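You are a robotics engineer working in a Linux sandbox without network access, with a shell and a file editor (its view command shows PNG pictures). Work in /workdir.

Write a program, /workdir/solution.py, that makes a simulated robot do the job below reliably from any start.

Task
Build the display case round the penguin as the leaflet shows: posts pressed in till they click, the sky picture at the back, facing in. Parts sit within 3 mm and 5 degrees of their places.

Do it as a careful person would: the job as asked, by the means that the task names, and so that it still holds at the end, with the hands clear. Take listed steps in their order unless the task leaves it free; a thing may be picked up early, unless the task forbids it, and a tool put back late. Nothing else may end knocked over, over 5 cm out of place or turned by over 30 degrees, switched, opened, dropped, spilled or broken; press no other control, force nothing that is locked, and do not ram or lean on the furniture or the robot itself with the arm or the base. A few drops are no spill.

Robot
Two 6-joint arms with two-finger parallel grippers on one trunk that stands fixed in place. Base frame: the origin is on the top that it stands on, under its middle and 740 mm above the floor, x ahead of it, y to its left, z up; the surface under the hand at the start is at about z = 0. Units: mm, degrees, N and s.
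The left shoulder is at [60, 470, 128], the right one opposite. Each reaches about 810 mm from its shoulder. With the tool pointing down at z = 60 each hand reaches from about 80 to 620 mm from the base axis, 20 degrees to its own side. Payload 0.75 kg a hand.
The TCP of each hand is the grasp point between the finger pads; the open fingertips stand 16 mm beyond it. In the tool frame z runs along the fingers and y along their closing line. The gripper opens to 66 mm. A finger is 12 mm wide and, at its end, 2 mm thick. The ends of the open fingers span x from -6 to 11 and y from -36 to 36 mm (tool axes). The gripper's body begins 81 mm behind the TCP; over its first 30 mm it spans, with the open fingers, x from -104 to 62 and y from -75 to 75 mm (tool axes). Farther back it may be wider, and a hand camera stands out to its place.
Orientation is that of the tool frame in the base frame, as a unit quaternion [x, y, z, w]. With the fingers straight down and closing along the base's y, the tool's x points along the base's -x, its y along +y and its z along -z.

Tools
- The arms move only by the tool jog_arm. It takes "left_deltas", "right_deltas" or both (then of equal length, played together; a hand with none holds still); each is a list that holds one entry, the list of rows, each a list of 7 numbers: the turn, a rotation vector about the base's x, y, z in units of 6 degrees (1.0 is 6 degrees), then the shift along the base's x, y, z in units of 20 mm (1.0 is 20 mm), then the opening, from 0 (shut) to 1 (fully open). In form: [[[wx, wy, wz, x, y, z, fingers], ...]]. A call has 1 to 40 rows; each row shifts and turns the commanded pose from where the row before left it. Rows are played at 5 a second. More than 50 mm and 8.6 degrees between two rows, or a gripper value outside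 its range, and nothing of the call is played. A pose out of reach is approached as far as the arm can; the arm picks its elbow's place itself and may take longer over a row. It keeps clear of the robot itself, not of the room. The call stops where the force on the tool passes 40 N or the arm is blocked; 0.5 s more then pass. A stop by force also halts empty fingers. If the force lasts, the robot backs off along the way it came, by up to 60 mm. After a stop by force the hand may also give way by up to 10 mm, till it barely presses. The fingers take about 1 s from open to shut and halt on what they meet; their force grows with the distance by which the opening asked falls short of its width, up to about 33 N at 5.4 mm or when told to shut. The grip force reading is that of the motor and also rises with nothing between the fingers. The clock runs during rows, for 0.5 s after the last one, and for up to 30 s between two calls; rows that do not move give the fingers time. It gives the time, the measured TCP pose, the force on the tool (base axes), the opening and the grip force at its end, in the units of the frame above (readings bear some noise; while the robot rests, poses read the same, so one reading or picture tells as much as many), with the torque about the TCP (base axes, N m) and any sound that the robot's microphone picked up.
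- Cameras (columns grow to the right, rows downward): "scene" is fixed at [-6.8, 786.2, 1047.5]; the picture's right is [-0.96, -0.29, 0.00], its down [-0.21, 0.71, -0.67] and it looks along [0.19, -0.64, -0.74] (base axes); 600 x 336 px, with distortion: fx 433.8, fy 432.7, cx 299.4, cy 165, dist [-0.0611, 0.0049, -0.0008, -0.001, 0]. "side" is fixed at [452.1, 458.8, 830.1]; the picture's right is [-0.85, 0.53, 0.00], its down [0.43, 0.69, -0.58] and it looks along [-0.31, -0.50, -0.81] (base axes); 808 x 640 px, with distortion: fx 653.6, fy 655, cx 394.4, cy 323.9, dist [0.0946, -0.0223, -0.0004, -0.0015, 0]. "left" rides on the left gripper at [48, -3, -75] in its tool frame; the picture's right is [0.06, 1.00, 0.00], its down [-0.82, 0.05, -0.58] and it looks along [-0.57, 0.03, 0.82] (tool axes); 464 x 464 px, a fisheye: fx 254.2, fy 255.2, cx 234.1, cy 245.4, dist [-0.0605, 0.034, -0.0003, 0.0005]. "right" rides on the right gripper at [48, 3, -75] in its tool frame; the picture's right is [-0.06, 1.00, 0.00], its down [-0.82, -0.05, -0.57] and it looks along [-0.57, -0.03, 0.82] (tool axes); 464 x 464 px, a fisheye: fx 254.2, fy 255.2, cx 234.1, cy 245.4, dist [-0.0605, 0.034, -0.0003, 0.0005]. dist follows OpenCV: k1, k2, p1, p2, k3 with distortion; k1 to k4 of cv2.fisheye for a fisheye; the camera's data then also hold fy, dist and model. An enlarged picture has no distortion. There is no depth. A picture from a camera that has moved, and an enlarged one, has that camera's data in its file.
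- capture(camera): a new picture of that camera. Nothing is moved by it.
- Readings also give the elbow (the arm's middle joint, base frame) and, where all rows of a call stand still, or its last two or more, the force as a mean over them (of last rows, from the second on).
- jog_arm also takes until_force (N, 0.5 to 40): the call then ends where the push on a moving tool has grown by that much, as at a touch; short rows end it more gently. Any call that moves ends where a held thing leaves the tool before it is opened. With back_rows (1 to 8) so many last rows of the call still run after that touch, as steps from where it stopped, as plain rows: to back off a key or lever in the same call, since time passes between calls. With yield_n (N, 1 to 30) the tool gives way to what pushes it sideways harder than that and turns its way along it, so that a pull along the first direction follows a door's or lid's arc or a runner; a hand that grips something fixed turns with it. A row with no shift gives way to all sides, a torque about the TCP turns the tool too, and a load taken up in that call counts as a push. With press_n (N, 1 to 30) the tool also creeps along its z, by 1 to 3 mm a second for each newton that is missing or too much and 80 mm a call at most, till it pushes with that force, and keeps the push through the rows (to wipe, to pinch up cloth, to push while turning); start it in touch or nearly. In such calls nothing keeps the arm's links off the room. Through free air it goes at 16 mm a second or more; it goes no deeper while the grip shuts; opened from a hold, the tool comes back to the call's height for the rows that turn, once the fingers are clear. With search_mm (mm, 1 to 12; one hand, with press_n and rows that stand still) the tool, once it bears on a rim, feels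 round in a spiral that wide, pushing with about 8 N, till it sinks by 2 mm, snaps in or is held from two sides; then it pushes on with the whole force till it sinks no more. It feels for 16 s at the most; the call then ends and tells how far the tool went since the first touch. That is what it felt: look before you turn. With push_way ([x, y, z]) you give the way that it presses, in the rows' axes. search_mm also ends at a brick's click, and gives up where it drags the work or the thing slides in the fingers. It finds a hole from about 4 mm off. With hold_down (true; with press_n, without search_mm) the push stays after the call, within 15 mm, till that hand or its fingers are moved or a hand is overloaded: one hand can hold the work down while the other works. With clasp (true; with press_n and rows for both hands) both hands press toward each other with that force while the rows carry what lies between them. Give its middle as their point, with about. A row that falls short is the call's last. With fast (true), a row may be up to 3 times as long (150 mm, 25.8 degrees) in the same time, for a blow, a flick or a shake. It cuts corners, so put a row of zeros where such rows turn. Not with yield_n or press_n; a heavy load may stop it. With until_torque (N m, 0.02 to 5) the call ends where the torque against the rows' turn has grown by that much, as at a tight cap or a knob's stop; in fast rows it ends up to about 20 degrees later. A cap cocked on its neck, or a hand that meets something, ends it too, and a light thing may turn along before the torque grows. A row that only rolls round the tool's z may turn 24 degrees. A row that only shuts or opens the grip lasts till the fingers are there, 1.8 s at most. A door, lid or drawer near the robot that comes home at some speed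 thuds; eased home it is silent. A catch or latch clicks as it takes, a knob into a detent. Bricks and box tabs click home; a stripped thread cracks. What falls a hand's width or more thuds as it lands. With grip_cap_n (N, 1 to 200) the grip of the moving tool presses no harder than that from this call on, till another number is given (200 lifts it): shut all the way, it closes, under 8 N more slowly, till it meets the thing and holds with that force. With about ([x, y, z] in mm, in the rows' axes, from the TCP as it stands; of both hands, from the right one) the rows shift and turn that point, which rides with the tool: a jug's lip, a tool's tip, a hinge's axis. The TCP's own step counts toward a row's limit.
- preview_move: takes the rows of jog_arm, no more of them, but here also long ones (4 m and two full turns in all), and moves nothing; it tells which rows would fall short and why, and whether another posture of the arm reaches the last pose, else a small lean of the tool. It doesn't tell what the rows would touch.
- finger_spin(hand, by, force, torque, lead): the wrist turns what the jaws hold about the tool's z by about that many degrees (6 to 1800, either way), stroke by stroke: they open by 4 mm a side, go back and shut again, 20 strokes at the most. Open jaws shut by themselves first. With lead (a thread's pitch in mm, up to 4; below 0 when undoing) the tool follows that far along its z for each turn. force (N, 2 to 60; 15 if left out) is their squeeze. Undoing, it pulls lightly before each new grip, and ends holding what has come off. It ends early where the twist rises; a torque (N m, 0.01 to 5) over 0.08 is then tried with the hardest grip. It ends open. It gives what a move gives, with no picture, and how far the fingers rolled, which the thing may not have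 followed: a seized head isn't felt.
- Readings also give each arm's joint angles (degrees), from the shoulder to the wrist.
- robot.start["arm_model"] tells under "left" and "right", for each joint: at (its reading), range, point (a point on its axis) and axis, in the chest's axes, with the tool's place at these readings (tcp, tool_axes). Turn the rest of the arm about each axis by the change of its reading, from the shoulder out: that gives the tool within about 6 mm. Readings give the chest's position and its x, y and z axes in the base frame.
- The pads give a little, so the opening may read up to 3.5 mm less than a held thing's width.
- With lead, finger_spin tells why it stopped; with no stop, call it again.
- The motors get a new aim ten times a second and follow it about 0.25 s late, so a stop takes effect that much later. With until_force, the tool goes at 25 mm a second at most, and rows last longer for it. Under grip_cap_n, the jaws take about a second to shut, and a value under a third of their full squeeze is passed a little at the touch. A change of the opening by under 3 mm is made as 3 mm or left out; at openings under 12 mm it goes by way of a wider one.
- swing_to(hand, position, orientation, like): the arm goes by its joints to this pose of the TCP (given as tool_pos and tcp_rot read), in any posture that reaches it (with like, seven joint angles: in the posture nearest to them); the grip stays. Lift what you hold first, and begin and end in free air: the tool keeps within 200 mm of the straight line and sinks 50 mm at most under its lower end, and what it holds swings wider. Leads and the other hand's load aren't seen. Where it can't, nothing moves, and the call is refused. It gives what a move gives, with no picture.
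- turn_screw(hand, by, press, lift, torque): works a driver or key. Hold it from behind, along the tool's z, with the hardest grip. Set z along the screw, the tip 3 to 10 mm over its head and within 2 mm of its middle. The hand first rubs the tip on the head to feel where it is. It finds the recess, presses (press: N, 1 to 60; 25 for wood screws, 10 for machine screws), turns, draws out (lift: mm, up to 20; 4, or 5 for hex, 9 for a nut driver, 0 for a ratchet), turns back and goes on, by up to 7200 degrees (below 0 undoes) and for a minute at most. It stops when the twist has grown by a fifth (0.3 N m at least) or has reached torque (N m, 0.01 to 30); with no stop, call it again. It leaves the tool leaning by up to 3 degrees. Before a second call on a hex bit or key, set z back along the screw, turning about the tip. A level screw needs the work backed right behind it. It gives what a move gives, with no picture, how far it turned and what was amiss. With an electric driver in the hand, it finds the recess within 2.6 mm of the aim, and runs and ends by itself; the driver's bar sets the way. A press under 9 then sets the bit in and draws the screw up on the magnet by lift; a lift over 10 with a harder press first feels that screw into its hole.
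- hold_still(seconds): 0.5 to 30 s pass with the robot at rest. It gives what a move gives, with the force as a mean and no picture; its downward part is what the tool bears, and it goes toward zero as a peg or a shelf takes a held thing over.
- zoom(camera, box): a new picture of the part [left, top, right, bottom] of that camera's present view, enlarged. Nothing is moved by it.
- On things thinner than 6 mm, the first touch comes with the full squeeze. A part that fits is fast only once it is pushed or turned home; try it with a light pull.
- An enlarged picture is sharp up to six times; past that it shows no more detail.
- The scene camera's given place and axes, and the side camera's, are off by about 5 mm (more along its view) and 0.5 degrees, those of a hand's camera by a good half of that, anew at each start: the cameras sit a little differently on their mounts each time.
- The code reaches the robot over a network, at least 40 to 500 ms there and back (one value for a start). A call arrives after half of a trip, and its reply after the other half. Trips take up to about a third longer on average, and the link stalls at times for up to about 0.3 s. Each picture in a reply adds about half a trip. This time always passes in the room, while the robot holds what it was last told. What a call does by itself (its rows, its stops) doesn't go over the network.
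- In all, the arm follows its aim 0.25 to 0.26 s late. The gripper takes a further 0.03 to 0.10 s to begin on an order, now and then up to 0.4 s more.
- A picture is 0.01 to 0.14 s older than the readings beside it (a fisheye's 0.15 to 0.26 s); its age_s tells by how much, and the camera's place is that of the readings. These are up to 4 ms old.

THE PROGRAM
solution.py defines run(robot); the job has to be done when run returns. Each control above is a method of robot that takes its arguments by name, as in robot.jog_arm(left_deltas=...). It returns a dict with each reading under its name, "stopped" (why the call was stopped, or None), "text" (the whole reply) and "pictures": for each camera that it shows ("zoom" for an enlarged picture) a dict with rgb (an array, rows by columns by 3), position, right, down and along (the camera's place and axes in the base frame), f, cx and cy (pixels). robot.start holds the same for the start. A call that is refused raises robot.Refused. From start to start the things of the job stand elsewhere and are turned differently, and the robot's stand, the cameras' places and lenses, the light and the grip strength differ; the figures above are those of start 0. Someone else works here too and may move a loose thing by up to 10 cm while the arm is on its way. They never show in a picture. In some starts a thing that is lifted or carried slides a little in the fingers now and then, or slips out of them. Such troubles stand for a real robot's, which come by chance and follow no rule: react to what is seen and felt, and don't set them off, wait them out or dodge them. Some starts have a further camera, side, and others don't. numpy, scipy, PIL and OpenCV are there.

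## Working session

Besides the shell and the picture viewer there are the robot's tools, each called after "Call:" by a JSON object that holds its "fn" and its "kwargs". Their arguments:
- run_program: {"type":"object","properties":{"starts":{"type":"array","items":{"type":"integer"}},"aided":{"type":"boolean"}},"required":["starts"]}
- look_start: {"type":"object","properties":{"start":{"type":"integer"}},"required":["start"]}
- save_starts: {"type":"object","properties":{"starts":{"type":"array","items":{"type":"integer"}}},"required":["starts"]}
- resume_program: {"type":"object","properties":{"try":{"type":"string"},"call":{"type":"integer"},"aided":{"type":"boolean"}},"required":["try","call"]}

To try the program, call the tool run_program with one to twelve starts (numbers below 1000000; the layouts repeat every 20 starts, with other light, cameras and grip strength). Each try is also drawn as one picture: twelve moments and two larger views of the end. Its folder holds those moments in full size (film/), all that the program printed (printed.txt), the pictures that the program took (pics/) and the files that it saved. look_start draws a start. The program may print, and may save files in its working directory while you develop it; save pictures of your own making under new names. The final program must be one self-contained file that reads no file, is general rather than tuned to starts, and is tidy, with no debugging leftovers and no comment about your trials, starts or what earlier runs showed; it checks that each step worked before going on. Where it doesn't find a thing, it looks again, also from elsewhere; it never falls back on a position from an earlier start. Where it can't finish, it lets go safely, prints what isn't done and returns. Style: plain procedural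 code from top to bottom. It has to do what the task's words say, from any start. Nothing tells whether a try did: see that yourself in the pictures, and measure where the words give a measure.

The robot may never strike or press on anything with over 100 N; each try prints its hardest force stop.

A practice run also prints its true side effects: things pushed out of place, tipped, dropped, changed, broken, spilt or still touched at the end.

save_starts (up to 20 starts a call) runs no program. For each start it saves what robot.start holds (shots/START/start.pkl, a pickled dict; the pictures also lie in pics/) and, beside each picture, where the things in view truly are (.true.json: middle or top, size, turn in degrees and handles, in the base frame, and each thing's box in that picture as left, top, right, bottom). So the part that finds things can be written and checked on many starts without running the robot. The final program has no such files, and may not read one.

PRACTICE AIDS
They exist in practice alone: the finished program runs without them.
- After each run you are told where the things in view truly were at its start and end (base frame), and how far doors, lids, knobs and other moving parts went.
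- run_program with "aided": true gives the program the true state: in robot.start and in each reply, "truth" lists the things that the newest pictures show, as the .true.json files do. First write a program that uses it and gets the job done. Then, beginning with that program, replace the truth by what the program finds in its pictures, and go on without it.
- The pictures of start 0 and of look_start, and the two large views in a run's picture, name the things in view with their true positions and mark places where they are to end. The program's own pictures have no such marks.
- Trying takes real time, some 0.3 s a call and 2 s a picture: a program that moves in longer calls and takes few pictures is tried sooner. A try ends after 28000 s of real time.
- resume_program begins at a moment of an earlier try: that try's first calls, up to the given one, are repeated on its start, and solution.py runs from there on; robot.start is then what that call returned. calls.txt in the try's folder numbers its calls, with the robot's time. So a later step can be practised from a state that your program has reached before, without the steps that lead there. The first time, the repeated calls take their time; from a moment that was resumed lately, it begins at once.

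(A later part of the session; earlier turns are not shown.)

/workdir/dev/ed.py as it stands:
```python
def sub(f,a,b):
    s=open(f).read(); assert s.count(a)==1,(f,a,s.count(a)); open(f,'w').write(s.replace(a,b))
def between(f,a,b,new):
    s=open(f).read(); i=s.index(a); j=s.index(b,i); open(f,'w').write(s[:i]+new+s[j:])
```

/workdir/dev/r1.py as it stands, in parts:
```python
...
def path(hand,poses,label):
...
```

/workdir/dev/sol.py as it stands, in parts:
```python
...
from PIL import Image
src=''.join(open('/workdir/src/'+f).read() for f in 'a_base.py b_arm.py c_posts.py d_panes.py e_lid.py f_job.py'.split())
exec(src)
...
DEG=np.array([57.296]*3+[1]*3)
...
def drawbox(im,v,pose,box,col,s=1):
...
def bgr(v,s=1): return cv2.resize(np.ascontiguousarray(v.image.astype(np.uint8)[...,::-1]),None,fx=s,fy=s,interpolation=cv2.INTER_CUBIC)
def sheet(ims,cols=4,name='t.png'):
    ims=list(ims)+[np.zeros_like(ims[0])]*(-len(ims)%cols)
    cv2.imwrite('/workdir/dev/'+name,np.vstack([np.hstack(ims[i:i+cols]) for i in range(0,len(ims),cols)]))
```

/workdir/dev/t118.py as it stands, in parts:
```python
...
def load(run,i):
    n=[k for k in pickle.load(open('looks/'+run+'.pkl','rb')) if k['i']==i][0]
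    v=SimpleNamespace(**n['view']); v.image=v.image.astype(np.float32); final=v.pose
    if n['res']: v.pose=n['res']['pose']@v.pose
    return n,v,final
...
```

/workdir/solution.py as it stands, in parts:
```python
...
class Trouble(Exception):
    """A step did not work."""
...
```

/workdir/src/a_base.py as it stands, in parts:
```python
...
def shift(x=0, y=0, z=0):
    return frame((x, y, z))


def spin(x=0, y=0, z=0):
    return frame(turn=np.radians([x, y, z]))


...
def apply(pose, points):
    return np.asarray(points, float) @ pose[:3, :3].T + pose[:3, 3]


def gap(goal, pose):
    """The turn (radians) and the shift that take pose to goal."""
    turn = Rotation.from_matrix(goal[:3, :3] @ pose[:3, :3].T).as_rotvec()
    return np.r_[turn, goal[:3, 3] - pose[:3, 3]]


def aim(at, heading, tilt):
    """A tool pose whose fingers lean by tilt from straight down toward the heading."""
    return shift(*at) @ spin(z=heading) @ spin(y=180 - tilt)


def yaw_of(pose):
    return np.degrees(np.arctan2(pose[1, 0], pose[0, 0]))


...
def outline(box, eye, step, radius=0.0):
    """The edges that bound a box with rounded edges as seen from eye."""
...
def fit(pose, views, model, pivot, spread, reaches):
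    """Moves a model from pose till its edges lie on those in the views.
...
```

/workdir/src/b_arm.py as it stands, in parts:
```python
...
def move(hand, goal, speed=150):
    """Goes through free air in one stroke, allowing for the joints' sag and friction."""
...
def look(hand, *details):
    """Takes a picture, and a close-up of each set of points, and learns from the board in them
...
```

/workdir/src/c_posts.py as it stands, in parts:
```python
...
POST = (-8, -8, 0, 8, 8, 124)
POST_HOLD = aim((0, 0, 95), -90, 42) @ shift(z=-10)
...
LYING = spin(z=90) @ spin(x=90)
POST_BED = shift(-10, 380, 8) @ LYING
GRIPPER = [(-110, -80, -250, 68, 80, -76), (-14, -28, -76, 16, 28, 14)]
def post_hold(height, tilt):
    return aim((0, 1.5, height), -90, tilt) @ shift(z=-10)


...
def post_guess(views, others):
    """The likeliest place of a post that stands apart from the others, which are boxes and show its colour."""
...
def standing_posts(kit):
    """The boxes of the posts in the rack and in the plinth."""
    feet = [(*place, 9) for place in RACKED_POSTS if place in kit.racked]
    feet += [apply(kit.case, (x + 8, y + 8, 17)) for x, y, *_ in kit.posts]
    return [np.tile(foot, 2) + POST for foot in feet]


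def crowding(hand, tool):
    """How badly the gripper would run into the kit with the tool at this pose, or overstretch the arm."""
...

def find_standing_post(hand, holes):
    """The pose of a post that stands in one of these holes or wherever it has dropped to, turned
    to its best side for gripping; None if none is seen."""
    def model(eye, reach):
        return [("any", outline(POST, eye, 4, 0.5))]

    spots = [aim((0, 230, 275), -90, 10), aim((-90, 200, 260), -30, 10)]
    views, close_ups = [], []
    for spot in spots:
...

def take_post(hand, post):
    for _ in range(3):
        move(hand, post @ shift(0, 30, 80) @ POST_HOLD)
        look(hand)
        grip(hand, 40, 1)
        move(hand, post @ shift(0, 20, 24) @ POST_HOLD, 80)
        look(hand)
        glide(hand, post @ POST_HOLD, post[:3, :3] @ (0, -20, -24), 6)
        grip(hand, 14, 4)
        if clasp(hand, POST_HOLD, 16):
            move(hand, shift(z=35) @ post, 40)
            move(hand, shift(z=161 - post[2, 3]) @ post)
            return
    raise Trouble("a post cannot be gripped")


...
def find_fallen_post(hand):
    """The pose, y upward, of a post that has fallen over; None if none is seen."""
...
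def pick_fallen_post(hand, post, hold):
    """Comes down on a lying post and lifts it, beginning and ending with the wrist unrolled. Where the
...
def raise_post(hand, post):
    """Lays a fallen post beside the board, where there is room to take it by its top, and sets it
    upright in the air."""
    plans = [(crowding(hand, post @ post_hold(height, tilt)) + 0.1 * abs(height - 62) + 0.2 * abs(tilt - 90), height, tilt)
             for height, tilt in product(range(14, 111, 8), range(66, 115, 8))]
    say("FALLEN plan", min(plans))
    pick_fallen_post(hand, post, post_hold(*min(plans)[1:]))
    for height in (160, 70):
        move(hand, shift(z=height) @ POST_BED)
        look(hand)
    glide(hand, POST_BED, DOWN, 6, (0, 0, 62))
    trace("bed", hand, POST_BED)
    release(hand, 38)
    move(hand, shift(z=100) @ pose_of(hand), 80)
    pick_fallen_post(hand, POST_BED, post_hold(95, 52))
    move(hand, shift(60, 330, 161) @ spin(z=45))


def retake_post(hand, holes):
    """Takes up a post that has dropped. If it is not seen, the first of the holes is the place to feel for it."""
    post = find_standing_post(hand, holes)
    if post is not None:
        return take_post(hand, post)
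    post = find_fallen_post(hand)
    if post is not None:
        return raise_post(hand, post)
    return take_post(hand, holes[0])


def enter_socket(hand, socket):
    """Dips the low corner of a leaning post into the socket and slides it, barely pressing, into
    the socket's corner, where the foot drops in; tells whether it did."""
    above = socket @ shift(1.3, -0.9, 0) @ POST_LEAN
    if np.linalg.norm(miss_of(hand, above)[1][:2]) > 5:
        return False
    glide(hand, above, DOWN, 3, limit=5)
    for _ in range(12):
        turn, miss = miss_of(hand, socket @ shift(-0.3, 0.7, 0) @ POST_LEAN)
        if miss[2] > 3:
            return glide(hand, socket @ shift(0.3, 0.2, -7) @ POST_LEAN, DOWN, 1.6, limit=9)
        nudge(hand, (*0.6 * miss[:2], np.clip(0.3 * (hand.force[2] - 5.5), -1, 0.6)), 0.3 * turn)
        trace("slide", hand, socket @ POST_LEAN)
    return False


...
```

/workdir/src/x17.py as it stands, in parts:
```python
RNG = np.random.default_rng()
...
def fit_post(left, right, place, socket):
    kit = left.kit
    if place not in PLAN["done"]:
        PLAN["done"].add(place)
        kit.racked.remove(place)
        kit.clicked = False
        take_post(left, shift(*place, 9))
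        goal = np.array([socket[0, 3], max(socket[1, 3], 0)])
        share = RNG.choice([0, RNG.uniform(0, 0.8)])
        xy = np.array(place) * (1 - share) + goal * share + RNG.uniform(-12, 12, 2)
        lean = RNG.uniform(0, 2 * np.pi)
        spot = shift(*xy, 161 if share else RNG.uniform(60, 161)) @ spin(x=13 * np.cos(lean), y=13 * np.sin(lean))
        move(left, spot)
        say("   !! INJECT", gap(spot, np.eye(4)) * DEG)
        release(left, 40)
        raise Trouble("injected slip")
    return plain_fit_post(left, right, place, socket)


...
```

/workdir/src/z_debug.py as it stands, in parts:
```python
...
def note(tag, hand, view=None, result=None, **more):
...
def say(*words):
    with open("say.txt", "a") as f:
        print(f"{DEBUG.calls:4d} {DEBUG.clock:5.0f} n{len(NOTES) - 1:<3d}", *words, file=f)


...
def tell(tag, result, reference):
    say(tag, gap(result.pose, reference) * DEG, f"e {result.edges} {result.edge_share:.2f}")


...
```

View /workdir/dev/t.png

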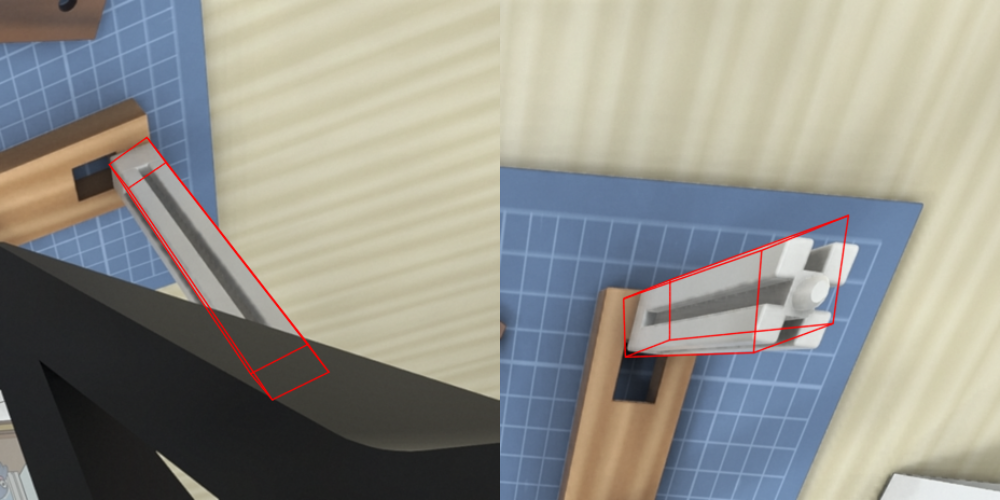

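```bash
cd /workdir; cat > dev/t137.py <<'E'
exec(open('/workdir/dev/sol.py').read())
import re
model=lambda eye,reach:[("any", outline(POST, eye, 4, 0.5))]
for D in sorted(glob.glob('/workdir/runs/0[45]*')):
    if not os.path.exists(D+'/say.txt') or 'STRAY guess' not in open(D+'/say.txt').read(): continue
    N=pickle.load(open(D+'/notes.pkl','rb'))['notes']
    for i,n in enumerate(N):
        if n['tag']!='stray2': continue
        j=max(k for k in range(i) if N[k]['tag']=='stray0')
        mk=lambda n:SimpleNamespace(**{**n['view'],'image':n['view']['image'].astype('f')})
        if 'others' not in N[j]: continue
        g=post_guess([mk(N[j]),mk(N[j+1])],N[j]['others'])
        cu=[mk(n),mk(N[i+1])]
        out=[]
        for rises in ((0,),(-7,0,7)):
            r=max((fit(g@shift(z=z)@spin(z=yaw),cu,model,g[:3,3],(0.01,0.01,8,3,3,3),(8,6,4,3,2,1.2)) for yaw in range(0,90,15) for z in rises),key=lambda e:e.edge_share)
            out.append(f'{np.round(gap(r.pose,np.eye(4))[2:]*DEG[2:],1)} {r.edge_share:.2f}')
        print(D[-12:],i,*out)
E
timeout 500 python3 dev/t137.py
```

```text
Traceback (most recent call last):
  File "/workdir/dev/t137.py", line 9, in <module>
    j=max(k for k in range(i) if N[k]['tag']=='stray0')
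ValueError: max() iterable argument is empty
```

```bash
cd /workdir; sed -i "s/j=max(k for k in range(i) if N\[k\]\['tag'\]=='stray0')/j=max([0]+[k for k in range(i) if N[k]['tag']=='stray0'])/" dev/t137.py; timeout 560 python3 dev/t137.py
```

```text
052_start705 14 [ 34.7 151.3   6.3  15.8] 0.40 [ 34.7 151.3   6.3  15.8] 0.40
052_start705 55 [ 59.8 146.5   8.8  19. ] 0.35 [ 36.  150.5   4.6  10.2] 0.38
052_start705 96 [ 34.8 147.9   6.3  37.7] 0.29 [ 29.6 152.9  -1.5  25.7] 0.31
052_start705 137 [ 33.9 145.9   8.1  36. ] 0.31 [ 33.9 145.9   8.1  36. ] 0.31
052_start712 14 [ 47.1 163.6 196.4  30.6] 0.33 [ 47.1 163.6 196.4  30.6] 0.33
052_start712 55 [ 56.  151.9 211.7  36.3] 0.42 [ 56.  151.9 211.7  36.3] 0.42
052_start713 14 [ -3.8  51.7 292.5   6.2] 0.48 [ -3.1  51.7 292.6  -4.4] 0.50
052_start714 14 [ 28.1 161.6 111.7  13.4] 0.30 [  9.8 159.1 112.6   8.3] 0.37
052_start714 55 [ 93.8 155.6 113.5  13.8] 0.33 [  9.6 158.8 112.5   8.5] 0.36
052_start715 14 [ 33.3 157.7   0.8  15.4] 0.31 [ 56.9 153.2   1.3  12.4] 0.36
052_start717 14 [  3.6  57.3 101.8  29.1] 0.34 [ 81.1  57.4 102.5  31.6] 0.39
052_start717 40 [ 27.3  57.1 103.5  32.5] 0.33 [  2.1  58.3 100.7  37.1] 0.36
053_start713 14 [ 82.6 157.4 202.1  28.7] 0.29 [ 85.7 162.6 196.7  39.4] 0.31
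053_start713 55 [ 49.3  94.  240.8  16.6] 0.61 [  0.1  92.3 243.9  24.6] 0.63
053_start713 99 [ 63.5 124.1 162.   19.7] 0.40 [ 62.5 124.1 162.4   7.6] 0.42
053_start715 14 [ 14.9 -39.9 272.3   6.3] 0.46 [ 14.9 -39.9 272.3   6.3] 0.46
053_start715 55 [ 16.5  39.8 184.8  10.2] 0.42 [ 36.6  41.4 184.1  10. ] 0.44
053_start715 77 [-12.4  50.5 185.7  24.7] 0.60 [-12.4  50.5 185.7  24.7] 0.60
053_start716 14 [ 34.6 135.2   6.9  36.4] 0.33 [ 29.2 137.8   2.3  23.3] 0.35
053_start716 55 [ 28.9 138.3   1.6  31. ] 0.35 [ 28.9 138.3   1.6  31. ] 0.35
053_start716 96 [ 46.2 139.6   2.8  32.9] 0.38 [ 32.3 143.4  -1.7  23.4] 0.44
053_start716 137 [ 74.3 168.4 -13.2  19.7] 0.30 [ 30.  159.9 -10.8   4.5] 0.33
053_start719 14 [ 40.7 157.6 210.5  35.8] 0.42 [ 40.7 157.6 210.5  35.8] 0.42
053_start719 40 [ 49.  155.2 212.1  26.1] 0.40 [ 46.1 149.9 212.2  37. ] 0.41
053_start721 14 [ 30.1 155.1  -5.2  21.3] 0.28 [  2.1 155.7  -5.8  12.3] 0.33
053_start721 55 [ 19.2  42.6 249.1  16.3] 0.27 [ -4.7  43.8 249.3  -1.5] 0.29
053_start721 104 [  2.6  85.6 150.1   8.2] 0.38 [  2.6  85.6 150.1   8.2] 0.38
053_start721 136 [ 70.2  83.7 151.5   7. ] 0.33 [ 69.4  84.9 150.8   6. ] 0.36
053_start727 14 [ 20.1  75.6 304.4  32. ] 0.72 [ 88.7  80.2 303.9  25.8] 0.86
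053_start728 14 [ 22.6  84.8 100.9  10.3] 0.32 [ 17.   84.7 101.    0.6] 0.37
053_start728 55 [ 17.6  45.3 158.9  13.5] 0.30 [ 21.4  45.6 158.8  23.6] 0.31
053_start728 105 [ 43.9  53.8 157.5   7.6] 0.31 [ 64.7  53.2 156.3  18.1] 0.32
```

```bash
cd /workdir; cat > dev/t138.py <<'E'
exec(open('/workdir/dev/sol.py').read())
ims=[]
for D,i,p in (('053_start713',55,(92.3,243.9,24.6,0)),('053_start715',77,(50.5,185.7,24.7,-12))):
  N=pickle.load(open(f'/workdir/runs/{D}/notes.pkl','rb'))['notes']
  for n in N[i:i+2]:
    v=SimpleNamespace(**{**n['view'],'image':n['view']['image'].astype('f')})
    im=bgr(v); drawbox(im,v,shift(*p[:3])@spin(z=p[3]),POST,(0,0,255)); ims.append(cv2.resize(im,(400,400)))
sheet(ims,4)
E
python3 dev/t138.py
```

```text
(no output)
```

View /workdir/dev/t.png

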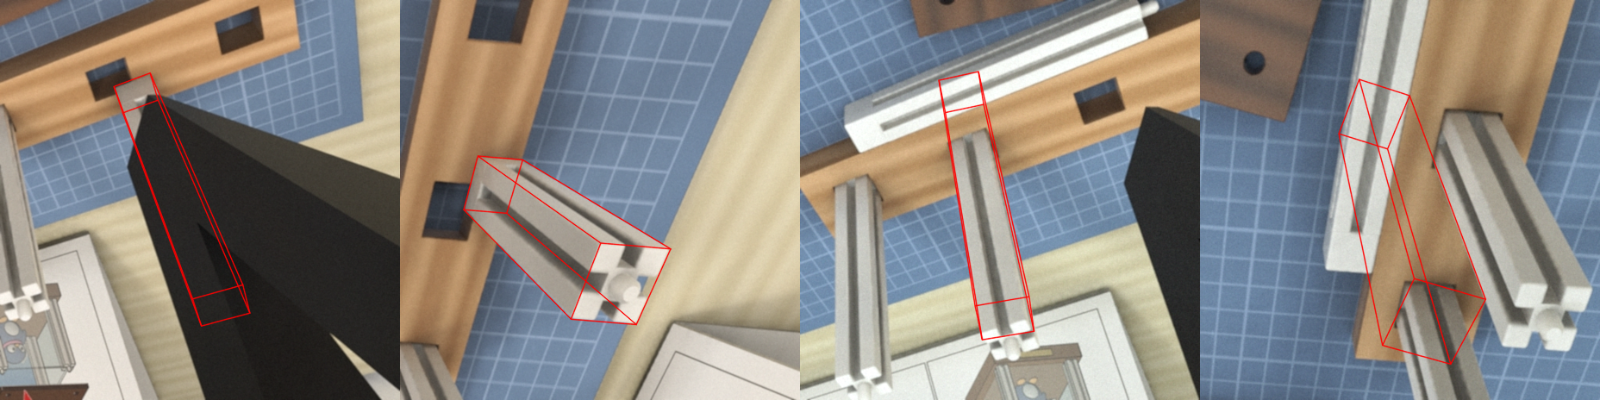

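```bash
cd /workdir/src; PYTHONPATH=../dev python3 - <<'E'
from ed import *
f='c_posts.py'
between(f,'def find_standing_post(hand, holes):','def take_post(hand, post):','''def find_standing_post(hand):
    """The fit of an upright post to the likeliest place that it has dropped to."""
    def model(eye, reach):
        return [("any", outline(POST, eye, 4, 0.5))]

    above, aside = aim((0, 230, 275), -90, 10), (-90, 200, 260)
    views, close_ups = [], []
    for spot in (above, aim(aside, -30, 10)):
        move(hand, spot)
        views += look(hand)
    guess = post_guess(views, standing_posts(hand.kit))
    say("STRAY guess", guess[:3, 3])
    note("stray0", hand, views[0], None, others=standing_posts(hand.kit))
    note("stray1", hand, views[1], None)
    x, y, _ = guess[:3, 3] - aside
    for spot in (aim(aside, np.clip(np.degrees(np.arctan2(y, x)), -90, 30), 10), above):
        move(hand, spot)
        close_ups.append(look(hand, apply(guess, [(0, 0, -20), (0, 0, 150)]))[1])
    note("stray2", hand, close_ups[0], None)
    note("stray3", hand, close_ups[1], None)
    guesses = [guess @ shift(z=rise) @ spin(z=yaw) for rise in (-7, 0, 7) for yaw in range(0, 90, 15)]
    return max((fit(pose, close_ups, model, guess[:3, 3], (0.01, 0.01, 8, 3, 3, 3), (8, 6, 4, 3, 2, 1.2))
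                for pose in guesses), key=lambda result: result.edge_share)


''')
between(f,'def retake_post(hand, holes):','def enter_socket(hand, socket):','''def retake_post(hand, holes):
    """Takes up a post that has dropped into one of these holes, onto its foot or onto its side.
    If it is not seen at all, the hand feels for it in the first hole."""
    standing = find_standing_post(hand)
    tell("STRAY fit", standing, np.eye(4))
    upright = standing.edge_share >= 0.7
    fallen = None if upright else find_fallen_post(hand)
    if fallen is not None:
        return raise_post(hand, fallen)
    near = [hole for hole in holes if np.linalg.norm(gap(hole, standing.pose)[3:5]) < 8]
    if near or not upright:
        return take_post(hand, (near or holes)[0])
    sides = [standing.pose @ spin(z=yaw) for yaw in range(0, 360, 90)]
    take_post(hand, min(sides, key=lambda post: crowding(hand, post @ POST_HOLD) + abs(yaw_of(post) - 25) ** 3 / 8000))


''')
sub(f,'POST_BED = shift(-10, 380, 8) @ LYING','POST_BED = shift(25, 383, 8) @ LYING')
sub(f,'''    plans = [(crowding(hand, post @ post_hold(height, tilt)) + 0.1 * abs(height - 62) + 0.2 * abs(tilt - 90), height, tilt)
             for height, tilt in product(range(14, 111, 8), range(66, 115, 8))]
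    say("FALLEN plan", min(plans))
    pick_fallen_post(hand, post, post_hold(*min(plans)[1:]))
''','''    def drawback(plan):
        return crowding(hand, post @ post_hold(*plan)) + 0.1 * abs(plan[0] - 62) + 0.2 * abs(plan[1] - 90)

    plan = min(product(range(14, 111, 8), range(66, 115, 8)), key=drawback)
    say("FALLEN plan", plan, drawback(plan))
    pick_fallen_post(hand, post, post_hold(*plan))
''')
E
sed -n '/^def find_standing_post/,/^def take_post/p' c_posts.py | tail -8; ./mk x17.py; cat x15.py | head -100; cat ../dev/lint.py
```

```text
    note("stray2", hand, close_ups[0], None)
    note("stray3", hand, close_ups[1], None)
    guesses = [guess @ shift(z=rise) @ spin(z=yaw) for rise in (-7, 0, 7) for yaw in range(0, 90, 15)]
    return max((fit(pose, close_ups, model, guess[:3, 3], (0.01, 0.01, 8, 3, 3, 3), (8, 6, 4, 3, 2, 1.2))
                for pose in guesses), key=lambda result: result.edge_share)


def take_post(hand, post):
unused []
long lines [1252, 1730, 1806]


RNG = np.random.default_rng()
PLAN = dict(done=set(), known=None)
plain_fit_pane, plain_find_pane = fit_pane, find_pane


def random_spot(hand):
    while True:
        zone = RNG.choice(["behind", "between", "table", "front"], p=[0.5, 0.15, 0.2, 0.15])
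        low, high, z = dict(behind=((119, -115), (123, 45), 9), between=((-75, -119), (100, -117), 9),
                            table=((-200, -260), (-185, -70), 0), front=((-112, -60), (-108, 40), 9))[zone]
        yaw = RNG.uniform(60, 120) + RNG.choice([0, 180]) if zone == "front" else RNG.uniform(0, 360)
        spot = shift(*RNG.uniform(low, high), z) @ spin(z=yaw)
        flip = 180 * (apply(inverse(hand.board @ spot), hand.shoulder)[0] > 0)
        if min(stretch(hand, shift(z=45) @ spot @ aim((0, 0, 94), flip, t)) for t in (0, 10, 20)) < 575:
            return zone, spot, flip


def fit_pane(left, right, place, side):
    kit = left.kit
    if place not in PLAN["done"]:
        PLAN["done"].add(place)
        park(left)
        park(right)
        zone, spot, flip = random_spot(right)
        tilt = min((0, 10, 20), key=lambda t: max(stretch(right, shift(z=45) @ spot @ aim((0, 0, 94), flip, t)), 570))
        pane = racked_pane(right, place)
        hold = aim((0, 0, 94), flip, tilt)
        move(right, shift(*place, 160) @ spin(z=20 + flip) @ hold)
        for height in (110, 45):
            move(right, shift(z=height) @ pane @ hold, 100)
            look(right)
        grip(right, 30, 2)
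        glide(right, pane @ hold, DOWN, 6)
        grip(right, 8, 3)
        if not clasp(right, hold, 3):
            raise Trouble("harness could not grip")
        kit.racked.discard(place)
        move(right, shift(z=35) @ pane, 40)
        for pose in (shift(z=150) @ pane, shift(*place, 163) @ spin(z=20 + flip), shift(z=155) @ spot):
            move(right, within_reach(right, pose))
        for height in (80, 25):
            move(right, within_reach(right, shift(z=height) @ spot), 80)
            look(right)
        glide(right, shift(z=1.5) @ spot, DOWN, 3, limit=5)
        PLAN["known"] = pose_of(right)
        say("   !! INJECT", side, zone, tilt, gap(pose_of(right), np.eye(4)) * DEG)
        right.held, right.origin = np.eye(4), None
        grip(right, 30, 6)
        move(right, within_reach(right, shift(z=45) @ pose_of(right)), 40)
        move(right, within_reach(right, shift(z=110) @ pose_of(right)), 80)
        raise Trouble("injected slip")
    return plain_fit_pane(left, right, place, side)


def extra(kit, views):
    if PLAN["known"] is not None:
        corners = apply(PLAN["known"], [(x, 0, z) for x in (-60, 60) for z in (-15, 120)])
        for hand, view in zip(kit.hands, views):
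            note("strayzoom", hand, close_up(hand, view, corners))


def build(kit, undone):
    left, right = kit.hands
    calibrate(left)
    calibrate(right)
    sky = persist(kit, find_sky, right)
    clear = [place for place in RACKED_PANES if place != sky]
    survey(kit)
    for place, (x, y), post in zip(RACKED_POSTS, SOCKETS, SET_POSTS):
        persist(kit, fit_post, left, right, place, shift(x, y, 31))
        kit.posts.append(post)
    survey(kit)
    kit.overview = persist(kit, overlook, kit)
    for place, side in ((sky, "back"), (clear[2], "left"), (clear[0], "right"), (clear[1], "front")):
        for go in range(3):
            try:
                fit_pane(left, right, place, side)
                say("   !! DONE", side)
                break
            except Trouble as trouble:
                say("RETRY", trouble)
                survey(kit)
        else:
            say("   !! FAILED", side)
            if right.origin is not None or left.origin is not None:
                raise Trouble("harness ends")


def find_pane(kit, sky):
    pane = plain_find_pane(kit, sky)
    NOTES[-1]["known"] = PLAN["known"]
    say("   !! FOUND", None if pane is None else gap(inverse(PLAN["known"]) @ pane, np.eye(4)) * DEG)
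    return pane
import ast,sys,builtins,symtable
src=open(sys.argv[1]).read(); top=symtable.symtable(src,'x','exec')
defined={s.get_name() for s in top.get_symbols() if s.is_assigned() or s.is_imported() or s.is_namespace()}|set(dir(builtins))
used=set()
def walk(t):
    for s in t.get_symbols():
        if s.is_referenced() and (s.is_global() or t is top):
            used.add(s.get_name())
            if s.get_name() not in defined: print('undefined',s.get_name(),'in',t.get_name())
    for c in t.get_children(): walk(c)
walk(top)
print('unused',sorted(n for n in defined-used-set(dir(builtins)) if n!='run'))
print('long lines',[i+1 for i,l in enumerate(src.split('\n')) if len(l)>120])
```

```bash
cd /workdir/src; PYTHONPATH=../dev python3 - <<'E'
from ed import *
sub('x17.py','''        take_post(left, shift(*place, 9))
''','''        if RNG.random() < 0.25:
            say("   !! INJECT left in its hole")
            raise Trouble("injected slip")
        take_post(left, shift(*place, 9))
''')
E
./mk x17.py; sed -n '1252p' ../solution.py
```

```text
unused []
long lines [1252, 1730, 1806]
    say("pane", gap(inverse(pane) @ result.pose, np.eye(4)) * DEG, *[each.edges for each in results], round(best.edge_share, 2))
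```

Call:
{"fn": "run_program", "kwargs": {"starts": [713,714,718,719,722,725,727,729], "aided": true}}

```text
start 713: the program ran to its end; ended at 488 s after 360 calls; force stops 0; side effects: none; picture: runs/054_start713/film.png
truly, at the start (base frame, mm): sky pane middle [370.0, -215.0, 68.0], turned -90.0 degrees; clear pane middle [310.0, -215.0, 68.0], turned -90.0 degrees; clear pane middle [250.0, -215.0, 68.0], turned -90.0 degrees; clear pane middle [190.0, -215.0, 68.0], turned -90.0 degrees; case lid middle [248.0, 181.0, 22.0], turned 91.0 degrees; grooved corner post middle [355.0, 290.0, 75.0], turned -90.0 degrees; grooved corner post middle [355.0, 235.0, 75.0], turned -90.0 degrees; grooved corner post middle [355.0, 180.0, 75.0], turned -90.0 degrees; grooved corner post middle [355.0, 125.0, 75.0], turned -90.0 degrees; penguin plinth middle [275.0, 0.0, 54.0], turned -90.0 degrees; blue work board middle [295.0, 0.0, 16.0], turned -90.0 degrees; display case leaflet middle [561.0, -12.0, 133.0], turned -90.0 degrees
truly, at the end (base frame, mm): sky pane middle [370.0, -215.0, 68.0], turned -90.0 degrees; clear pane middle [310.0, -215.0, 68.0], turned -90.0 degrees; clear pane middle [250.0, -215.0, 68.0], turned -90.0 degrees; clear pane middle [190.0, -215.0, 68.0], turned -90.0 degrees; case lid middle [248.0, 181.0, 22.0], turned 90.0 degrees; grooved corner post middle [327.0, -52.0, 83.0], turned 0.0 degrees; grooved corner post middle [360.0, 203.0, 90.0], turned -92.0 degrees; grooved corner post middle [355.0, 176.0, 75.0], turned -90.0 degrees; grooved corner post middle [355.0, 125.0, 75.0], turned -90.0 degrees; penguin plinth middle [275.0, 0.0, 54.0], turned -90.0 degrees; blue work board middle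 [295.0, 0.0, 16.0], turned -90.0 degrees; display case leaflet middle [561.0, -12.0, 133.0], turned -90.0 degrees; clay doughnut middle [240.0, 580.0, 9.0], turned 90.0 degrees
truly, parts that move: pink mailer right lid wing turns from 90 (shut) to 0 (open) degrees: 0 at the start, 0 to 0 on the way, 0 at the end; pink mailer right back ear turns from 90 (shut) to 0 (open) degrees: 0 at the start, 0 to 0 on the way, 0 at the end
Stopped, since harness ends. Not done: back right post, front right post, front left post, back left post, sky pane, left pane, right pane, front pane, lid.

start 714: the program ran to its end; ended at 293 s after 199 calls; force stops 0; side effects: none; picture: runs/054_start714/film.png
truly, at the start (base frame, mm): sky pane middle [420.0, -165.0, 68.0], turned -90.0 degrees; clear pane middle [360.0, -165.0, 68.0], turned -90.0 degrees; clear pane middle [300.0, -165.0, 68.0], turned -90.0 degrees; clear pane middle [240.0, -165.0, 68.0], turned -90.0 degrees; case lid middle [239.0, 232.0, 22.0], turned 95.0 degrees; grooved corner post middle [405.0, 340.0, 75.0], turned -90.0 degrees; grooved corner post middle [405.0, 285.0, 75.0], turned -90.0 degrees; grooved corner post middle [405.0, 230.0, 75.0], turned -90.0 degrees; grooved corner post middle [405.0, 175.0, 75.0], turned -90.0 degrees; penguin plinth middle [325.0, 50.0, 54.0], turned -90.0 degrees; blue work board middle [345.0, 50.0, 16.0], turned -90.0 degrees; display case leaflet middle [637.0, 78.0, 133.0], turned -89.0 degrees
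truly, at the end (base frame, mm): sky pane middle [420.0, -165.0, 68.0], turned -90.0 degrees; clear pane middle [360.0, -165.0, 68.0], turned -90.0 degrees; clear pane middle [300.0, -165.0, 68.0], turned -90.0 degrees; clear pane middle [240.0, -165.0, 68.0], turned -90.0 degrees; case lid middle [239.0, 232.0, 22.0], turned 95.0 degrees; grooved corner post middle [404.0, 194.0, 90.0], turned -98.0 degrees; grooved corner post middle [405.0, 285.0, 75.0], turned -90.0 degrees; grooved corner post middle [405.0, 230.0, 75.0], turned -90.0 degrees; grooved corner post middle [407.0, 171.0, 75.0], turned -90.0 degrees; penguin plinth middle [325.0, 50.0, 54.0], turned -90.0 degrees; blue work board middle [345.0, 50.0, 16.0], turned -90.0 degrees; display case leaflet middle [637.0, 78.0, 133.0], turned -89.0 degrees; clay doughnut middle [290.0, 630.0, 9.0], turned 90.0 degrees
Stopped, since harness ends. Not done: back right post, front right post, front left post, back left post, sky pane, left pane, right pane, front pane, lid.

start 718: the program ran to its end; ended at 887 s after 660 calls; force stops 0; side effects: none; picture: runs/054_start718/film.png
truly, at the start (base frame, mm): sky pane middle [370.0, -215.0, 68.0], turned -90.0 degrees; clear pane middle [310.0, -215.0, 68.0], turned -90.0 degrees; clear pane middle [250.0, -215.0, 68.0], turned -90.0 degrees; clear pane middle [190.0, -215.0, 68.0], turned -90.0 degrees; case lid middle [151.0, 177.0, 22.0], turned -1.0 degrees; grooved corner post middle [355.0, 290.0, 75.0], turned -90.0 degrees; grooved corner post middle [355.0, 235.0, 75.0], turned -90.0 degrees; grooved corner post middle [355.0, 180.0, 75.0], turned -90.0 degrees; grooved corner post middle [355.0, 125.0, 75.0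], turned -90.0 degrees; penguin plinth middle [275.0, 0.0, 54.0], turned -90.0 degrees; blue work board middle [295.0, 0.0, 16.0], turned -90.0 degrees; display case leaflet middle [571.0, -27.0, 133.0], turned -93.0 degrees
truly, at the end (base frame, mm): sky pane middle [370.0, -215.0, 68.0], turned -90.0 degrees; clear pane middle [310.0, -215.0, 68.0], turned -90.0 degrees; clear pane middle [250.0, -215.0, 68.0], turned -90.0 degrees; clear pane middle [190.0, -215.0, 68.0], turned -90.0 degrees; case lid middle [151.0, 177.0, 22.0], turned -1.0 degrees; grooved corner post middle [326.0, -52.0, 83.0], turned 91.0 degrees; grooved corner post middle [222.0, -53.0, 83.0], turned 0.0 degrees; grooved corner post middle [221.0, 51.0, 83.0], turned 0.0 degrees; grooved corner post middle [325.0, 52.0, 83.0], turned -180.0 degrees; penguin plinth middle [274.0, 0.0, 54.0], turned -90.0 degrees; blue work board middle [295.0, 0.0, 16.0], turned -90.0 degrees; display case leaflet middle [571.0, -27.0, 133.0], turned -93.0 degrees
truly, parts that move: pink mailer right lid wing turns from 90 (shut) to 0 (open) degrees: 0 at the start, 0 to 0 on the way, 0 at the end; pink mailer right back ear turns from 90 (shut) to 0 (open) degrees: 0 at the start, 0 to 0 on the way, 0 at the end; pink mailer right inner wall turns from 90 (shut) to 0 (open) degrees: 0 at the start, 0 to 0 on the way, 0 at the end
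The display case is built.

start 719: the program ran to its end; ended at 653 s after 496 calls; force stops 0; side effects: none; picture: runs/054_start719/film.png
truly, at the start (base frame, mm): sky pane middle [420.0, -165.0, 68.0], turned -90.0 degrees; clear pane middle [360.0, -165.0, 68.0], turned -90.0 degrees; clear pane middle [300.0, -165.0, 68.0], turned -90.0 degrees; clear pane middle [240.0, -165.0, 68.0], turned -90.0 degrees; case lid middle [287.0, 348.0, 22.0], turned 12.0 degrees; grooved corner post middle [405.0, 340.0, 75.0], turned -90.0 degrees; grooved corner post middle [405.0, 285.0, 75.0], turned -90.0 degrees; grooved corner post middle [405.0, 230.0, 75.0], turned -90.0 degrees; grooved corner post middle [405.0, 175.0, 75.0], turned -90.0 degrees; penguin plinth middle [325.0, 50.0, 54.0], turned -90.0 degrees; blue work board middle [345.0, 50.0, 16.0], turned -90.0 degrees; display case leaflet middle [641.0, 57.0, 133.0], turned -89.0 degrees; clay doughnut middle [290.0, 630.0, 9.0], turned 90.0 degrees
truly, at the end (base frame, mm): sky pane middle [420.0, -165.0, 68.0], turned -90.0 degrees; clear pane middle [360.0, -165.0, 68.0], turned -90.0 degrees; clear pane middle [300.0, -165.0, 68.0], turned -90.0 degrees; clear pane middle [240.0, -165.0, 68.0], turned -90.0 degrees; case lid middle [287.0, 348.0, 22.0], turned 12.0 degrees; grooved corner post middle [377.0, -2.0, 83.0], turned -90.0 degrees; grooved corner post middle [273.0, -2.0, 83.0], turned 90.0 degrees; grooved corner post middle [273.0, 102.0, 83.0], turned 180.0 degrees; grooved corner post middle [377.0, 102.0, 83.0], turned -90.0 degrees; penguin plinth middle [325.0, 50.0, 54.0], turned -90.0 degrees; blue work board middle [345.0, 50.0, 16.0],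 turned -90.0 degrees; display case leaflet middle [641.0, 57.0, 133.0], turned -89.0 degrees; clay doughnut middle [290.0, 630.0, 9.0], turned 90.0 degrees
truly, parts that move: pink mailer right lid wing turns from 90 (shut) to 0 (open) degrees: 0 at the start, 0 to 0 on the way, 0 at the end; pink mailer right back ear turns from 90 (shut) to 0 (open) degrees: 0 at the start, 0 to 0 on the way, 0 at the end
The display case is built.

start 722: the program ran to its end; ended at 821 s after 656 calls; force stops 0; side effects: none; picture: runs/054_start722/film.png
truly, at the start (base frame, mm): sky pane middle [370.0, -215.0, 68.0], turned -90.0 degrees; clear pane middle [310.0, -215.0, 68.0], turned -90.0 degrees; clear pane middle [250.0, -215.0, 68.0], turned -90.0 degrees; clear pane middle [190.0, -215.0, 68.0], turned -90.0 degrees; case lid middle [248.0, 233.0, 22.0], turned 88.0 degrees; grooved corner post middle [355.0, 290.0, 75.0], turned -90.0 degrees; grooved corner post middle [355.0, 235.0, 75.0], turned -90.0 degrees; grooved corner post middle [355.0, 180.0, 75.0], turned -90.0 degrees; grooved corner post middle [355.0, 125.0, 75.0], turned -90.0 degrees; penguin plinth middle [275.0, 0.0, 54.0], turned -90.0 degrees; blue work board middle [295.0, 0.0, 16.0], turned -90.0 degrees; display case leaflet middle [574.0, -41.0, 133.0], turned -87.0 degrees
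truly, at the end (base frame, mm): sky pane middle [370.0, -215.0, 68.0], turned -90.0 degrees; clear pane middle [310.0, -215.0, 68.0], turned -90.0 degrees; clear pane middle [250.0, -215.0, 68.0], turned -90.0 degrees; clear pane middle [190.0, -215.0, 68.0], turned -90.0 degrees; case lid middle [248.0, 233.0, 22.0], turned 88.0 degrees; grooved corner post middle [327.0, -52.0, 83.0], turned 0.0 degrees; grooved corner post middle [223.0, -52.0, 83.0], turned 91.0 degrees; grooved corner post middle [223.0, 52.0, 83.0], turned -90.0 degrees; grooved corner post middle [327.0, 52.0, 83.0], turned -180.0 degrees; penguin plinth middle [275.0, 0.0, 54.0], turned -90.0 degrees; blue work board middle [295.0, 0.0, 16.0], turned -90.0 degrees; display case leaflet middle [574.0, -41.0, 133.0], turned -87.0 degrees; clay doughnut middle [240.0, 580.0, 9.0], turned 90.0 degrees
truly, parts that move: pink mailer right lid wing turns from 90 (shut) to 0 (open) degrees: 0 at the start, 0 to 0 on the way, 0 at the end; pink mailer right back ear turns from 90 (shut) to 0 (open) degrees: 0 at the start, 0 to 0 on the way, 0 at the end
The display case is built.

start 725: the program ran to its end; ended at 280 s after 210 calls; force stops 0; side effects: none; picture: runs/054_start725/film.png
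truly, at the start (base frame, mm): sky pane middle [420.0, -165.0, 68.0], turned -90.0 degrees; clear pane middle [360.0, -165.0, 68.0], turned -90.0 degrees; clear pane middle [300.0, -165.0, 68.0], turned -90.0 degrees; clear pane middle [240.0, -165.0, 68.0], turned -90.0 degrees; case lid middle [221.0, 277.0, 22.0], turned -37.0 degrees; grooved corner post middle [405.0, 340.0, 75.0], turned -90.0 degrees; grooved corner post middle [405.0, 285.0, 75.0], turned -90.0 degrees; grooved corner post middle [405.0, 230.0, 75.0], turned -90.0 degrees; grooved corner post middle [405.0, 175.0, 75.0], turned -90.0 degrees; penguin plinth middle [325.0, 50.0, 54.0], turned -90.0 degrees; blue work board middle [345.0, 50.0, 16.0], turned -90.0 degrees; display case leaflet middle [621.0, -8.0, 133.0], turned -93.0 degrees
truly, at the end (base frame, mm): sky pane middle [420.0, -165.0, 68.0], turned -90.0 degrees; clear pane middle [360.0, -165.0, 68.0], turned -90.0 degrees; clear pane middle [300.0, -165.0, 68.0], turned -90.0 degrees; clear pane middle [240.0, -165.0, 68.0], turned -90.0 degrees; case lid middle [221.0, 277.0, 22.0], turned -37.0 degrees; grooved corner post middle [387.0, 208.0, 70.0], turned 50.0 degrees; grooved corner post middle [405.0, 285.0, 75.0], turned -90.0 degrees; grooved corner post middle [411.0, 236.0, 75.0], turned -90.0 degrees; grooved corner post middle [404.0, 175.0, 75.0], turned -90.0 degrees; penguin plinth middle [325.0, 50.0, 54.0], turned -90.0 degrees; blue work board middle [345.0, 50.0, 16.0], turned -90.0 degrees; display case leaflet middle [621.0, -8.0, 133.0], turned -93.0 degrees; clay doughnut middle [290.0, 630.0, 9.0], turned 90.0 degrees
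Stopped, since harness ends. Not done: back right post, front right post, front left post, back left post, sky pane, left pane, right pane, front pane, lid.

start 727: the program ran to its end; ended at 458 s after 340 calls; force stops 0; side effects: none; picture: runs/054_start727/film.png
truly, at the start (base frame, mm): sky pane middle [420.0, -265.0, 68.0], turned -90.0 degrees; clear pane middle [360.0, -265.0, 68.0], turned -90.0 degrees; clear pane middle [300.0, -265.0, 68.0], turned -90.0 degrees; clear pane middle [240.0, -265.0, 68.0], turned -90.0 degrees; case lid middle [263.0, 218.0, 22.0], turned 65.0 degrees; grooved corner post middle [405.0, 240.0, 75.0], turned -90.0 degrees; grooved corner post middle [405.0, 185.0, 75.0], turned -90.0 degrees; grooved corner post middle [405.0, 130.0, 75.0], turned -90.0 degrees; grooved corner post middle [405.0, 75.0, 75.0], turned -90.0 degrees; penguin plinth middle [325.0, -50.0, 54.0], turned -90.0 degrees; blue work board middle [345.0, -50.0, 16.0], turned -90.0 degrees; display case leaflet middle [628.0, 3.0, 133.0], turned -91.0 degrees
truly, at the end (base frame, mm): sky pane middle [420.0, -265.0, 68.0], turned -90.0 degrees; clear pane middle [360.0, -265.0, 68.0], turned -90.0 degrees; clear pane middle [300.0, -265.0, 68.0], turned -90.0 degrees; clear pane middle [240.0, -265.0, 68.0], turned -90.0 degrees; case lid middle [263.0, 218.0, 22.0], turned 65.0 degrees; grooved corner post middle [377.0, -102.0, 83.0], turned -179.0 degrees; grooved corner post middle [391.0, 424.0, 8.0], turned 97.0 degrees; grooved corner post middle [405.0, 130.0, 75.0], turned -90.0 degrees; grooved corner post middle [405.0, 75.0, 75.0], turned -90.0 degrees; penguin plinth middle [325.0, -50.0, 54.0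], turned -90.0 degrees; blue work board middle [345.0, -50.0, 16.0], turned -90.0 degrees; display case leaflet middle [632.0, 3.0, 133.0], turned -92.0 degrees; clay doughnut middle [290.0, 530.0, 9.0], turned 90.0 degrees
truly, parts that move: pink mailer right lid wing turns from 90 (shut) to 0 (open) degrees: 0 at the start, 0 to 0 on the way, 0 at the end; pink mailer right back ear turns from 90 (shut) to 0 (open) degrees: 0 at the start, 0 to 0 on the way, 0 at the end
Stopped, since harness ends. Not done: back right post, front right post, front left post, back left post, sky pane, left pane, right pane, front pane, lid.

start 729: the program ran to its end; ended at 770 s after 626 calls; force stops 0; side effects: none; picture: runs/054_start729/film.png
truly, at the start (base frame, mm): sky pane middle [370.0, -215.0, 68.0], turned -90.0 degrees; clear pane middle [310.0, -215.0, 68.0], turned -90.0 degrees; clear pane middle [250.0, -215.0, 68.0], turned -90.0 degrees; clear pane middle [190.0, -215.0, 68.0], turned -90.0 degrees; case lid middle [137.0, 234.0, 21.0], turned 140.0 degrees; grooved corner post middle [355.0, 290.0, 75.0], turned -90.0 degrees; grooved corner post middle [355.0, 235.0, 75.0], turned -90.0 degrees; grooved corner post middle [355.0, 180.0, 75.0], turned -90.0 degrees; grooved corner post middle [355.0, 125.0, 75.0], turned -90.0 degrees; penguin plinth middle [275.0, 0.0, 54.0], turned -90.0 degrees; blue work board middle [295.0, 0.0, 16.0], turned -90.0 degrees; display case leaflet middle [571.0, 7.0, 133.0], turned -89.0 degrees
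truly, at the end (base frame, mm): sky pane middle [370.0, -215.0, 68.0], turned -90.0 degrees; clear pane middle [310.0, -215.0, 68.0], turned -90.0 degrees; clear pane middle [250.0, -215.0, 68.0], turned -90.0 degrees; clear pane middle [190.0, -215.0, 68.0], turned -90.0 degrees; case lid middle [137.0, 234.0, 21.0], turned 140.0 degrees; grooved corner post middle [322.0, 23.0, 89.0], turned -89.0 degrees; grooved corner post middle [219.0, 22.0, 84.0], turned -89.0 degrees; grooved corner post middle [217.0, 125.0, 97.0], turned -89.0 degrees; grooved corner post middle [288.0, 178.0, 17.0], turned 15.0 degrees; penguin plinth middle [271.0, 77.0, 64.0], turned -89.0 degrees; blue work board middle [295.0, 0.0, 16.0], turned -90.0 degrees; display case leaflet middle [583.0, 4.0, 133.0], turned -92.0 degrees; clay doughnut middle [240.0, 580.0, 9.0], turned 90.0 degrees
truly, parts that move: pink mailer right lid wing turns from 90 (shut) to 0 (open) degrees: 0 at the start, 0 to 0 on the way, 0 at the end; pink mailer right back ear turns from 90 (shut) to 0 (open) degrees: 0 at the start, 0 to 0 on the way, 0 at the end
Stopped, since harness ends. Not done: back right post, front right post, front left post, back left post, sky pane, left pane, right pane, front pane, lid.
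```

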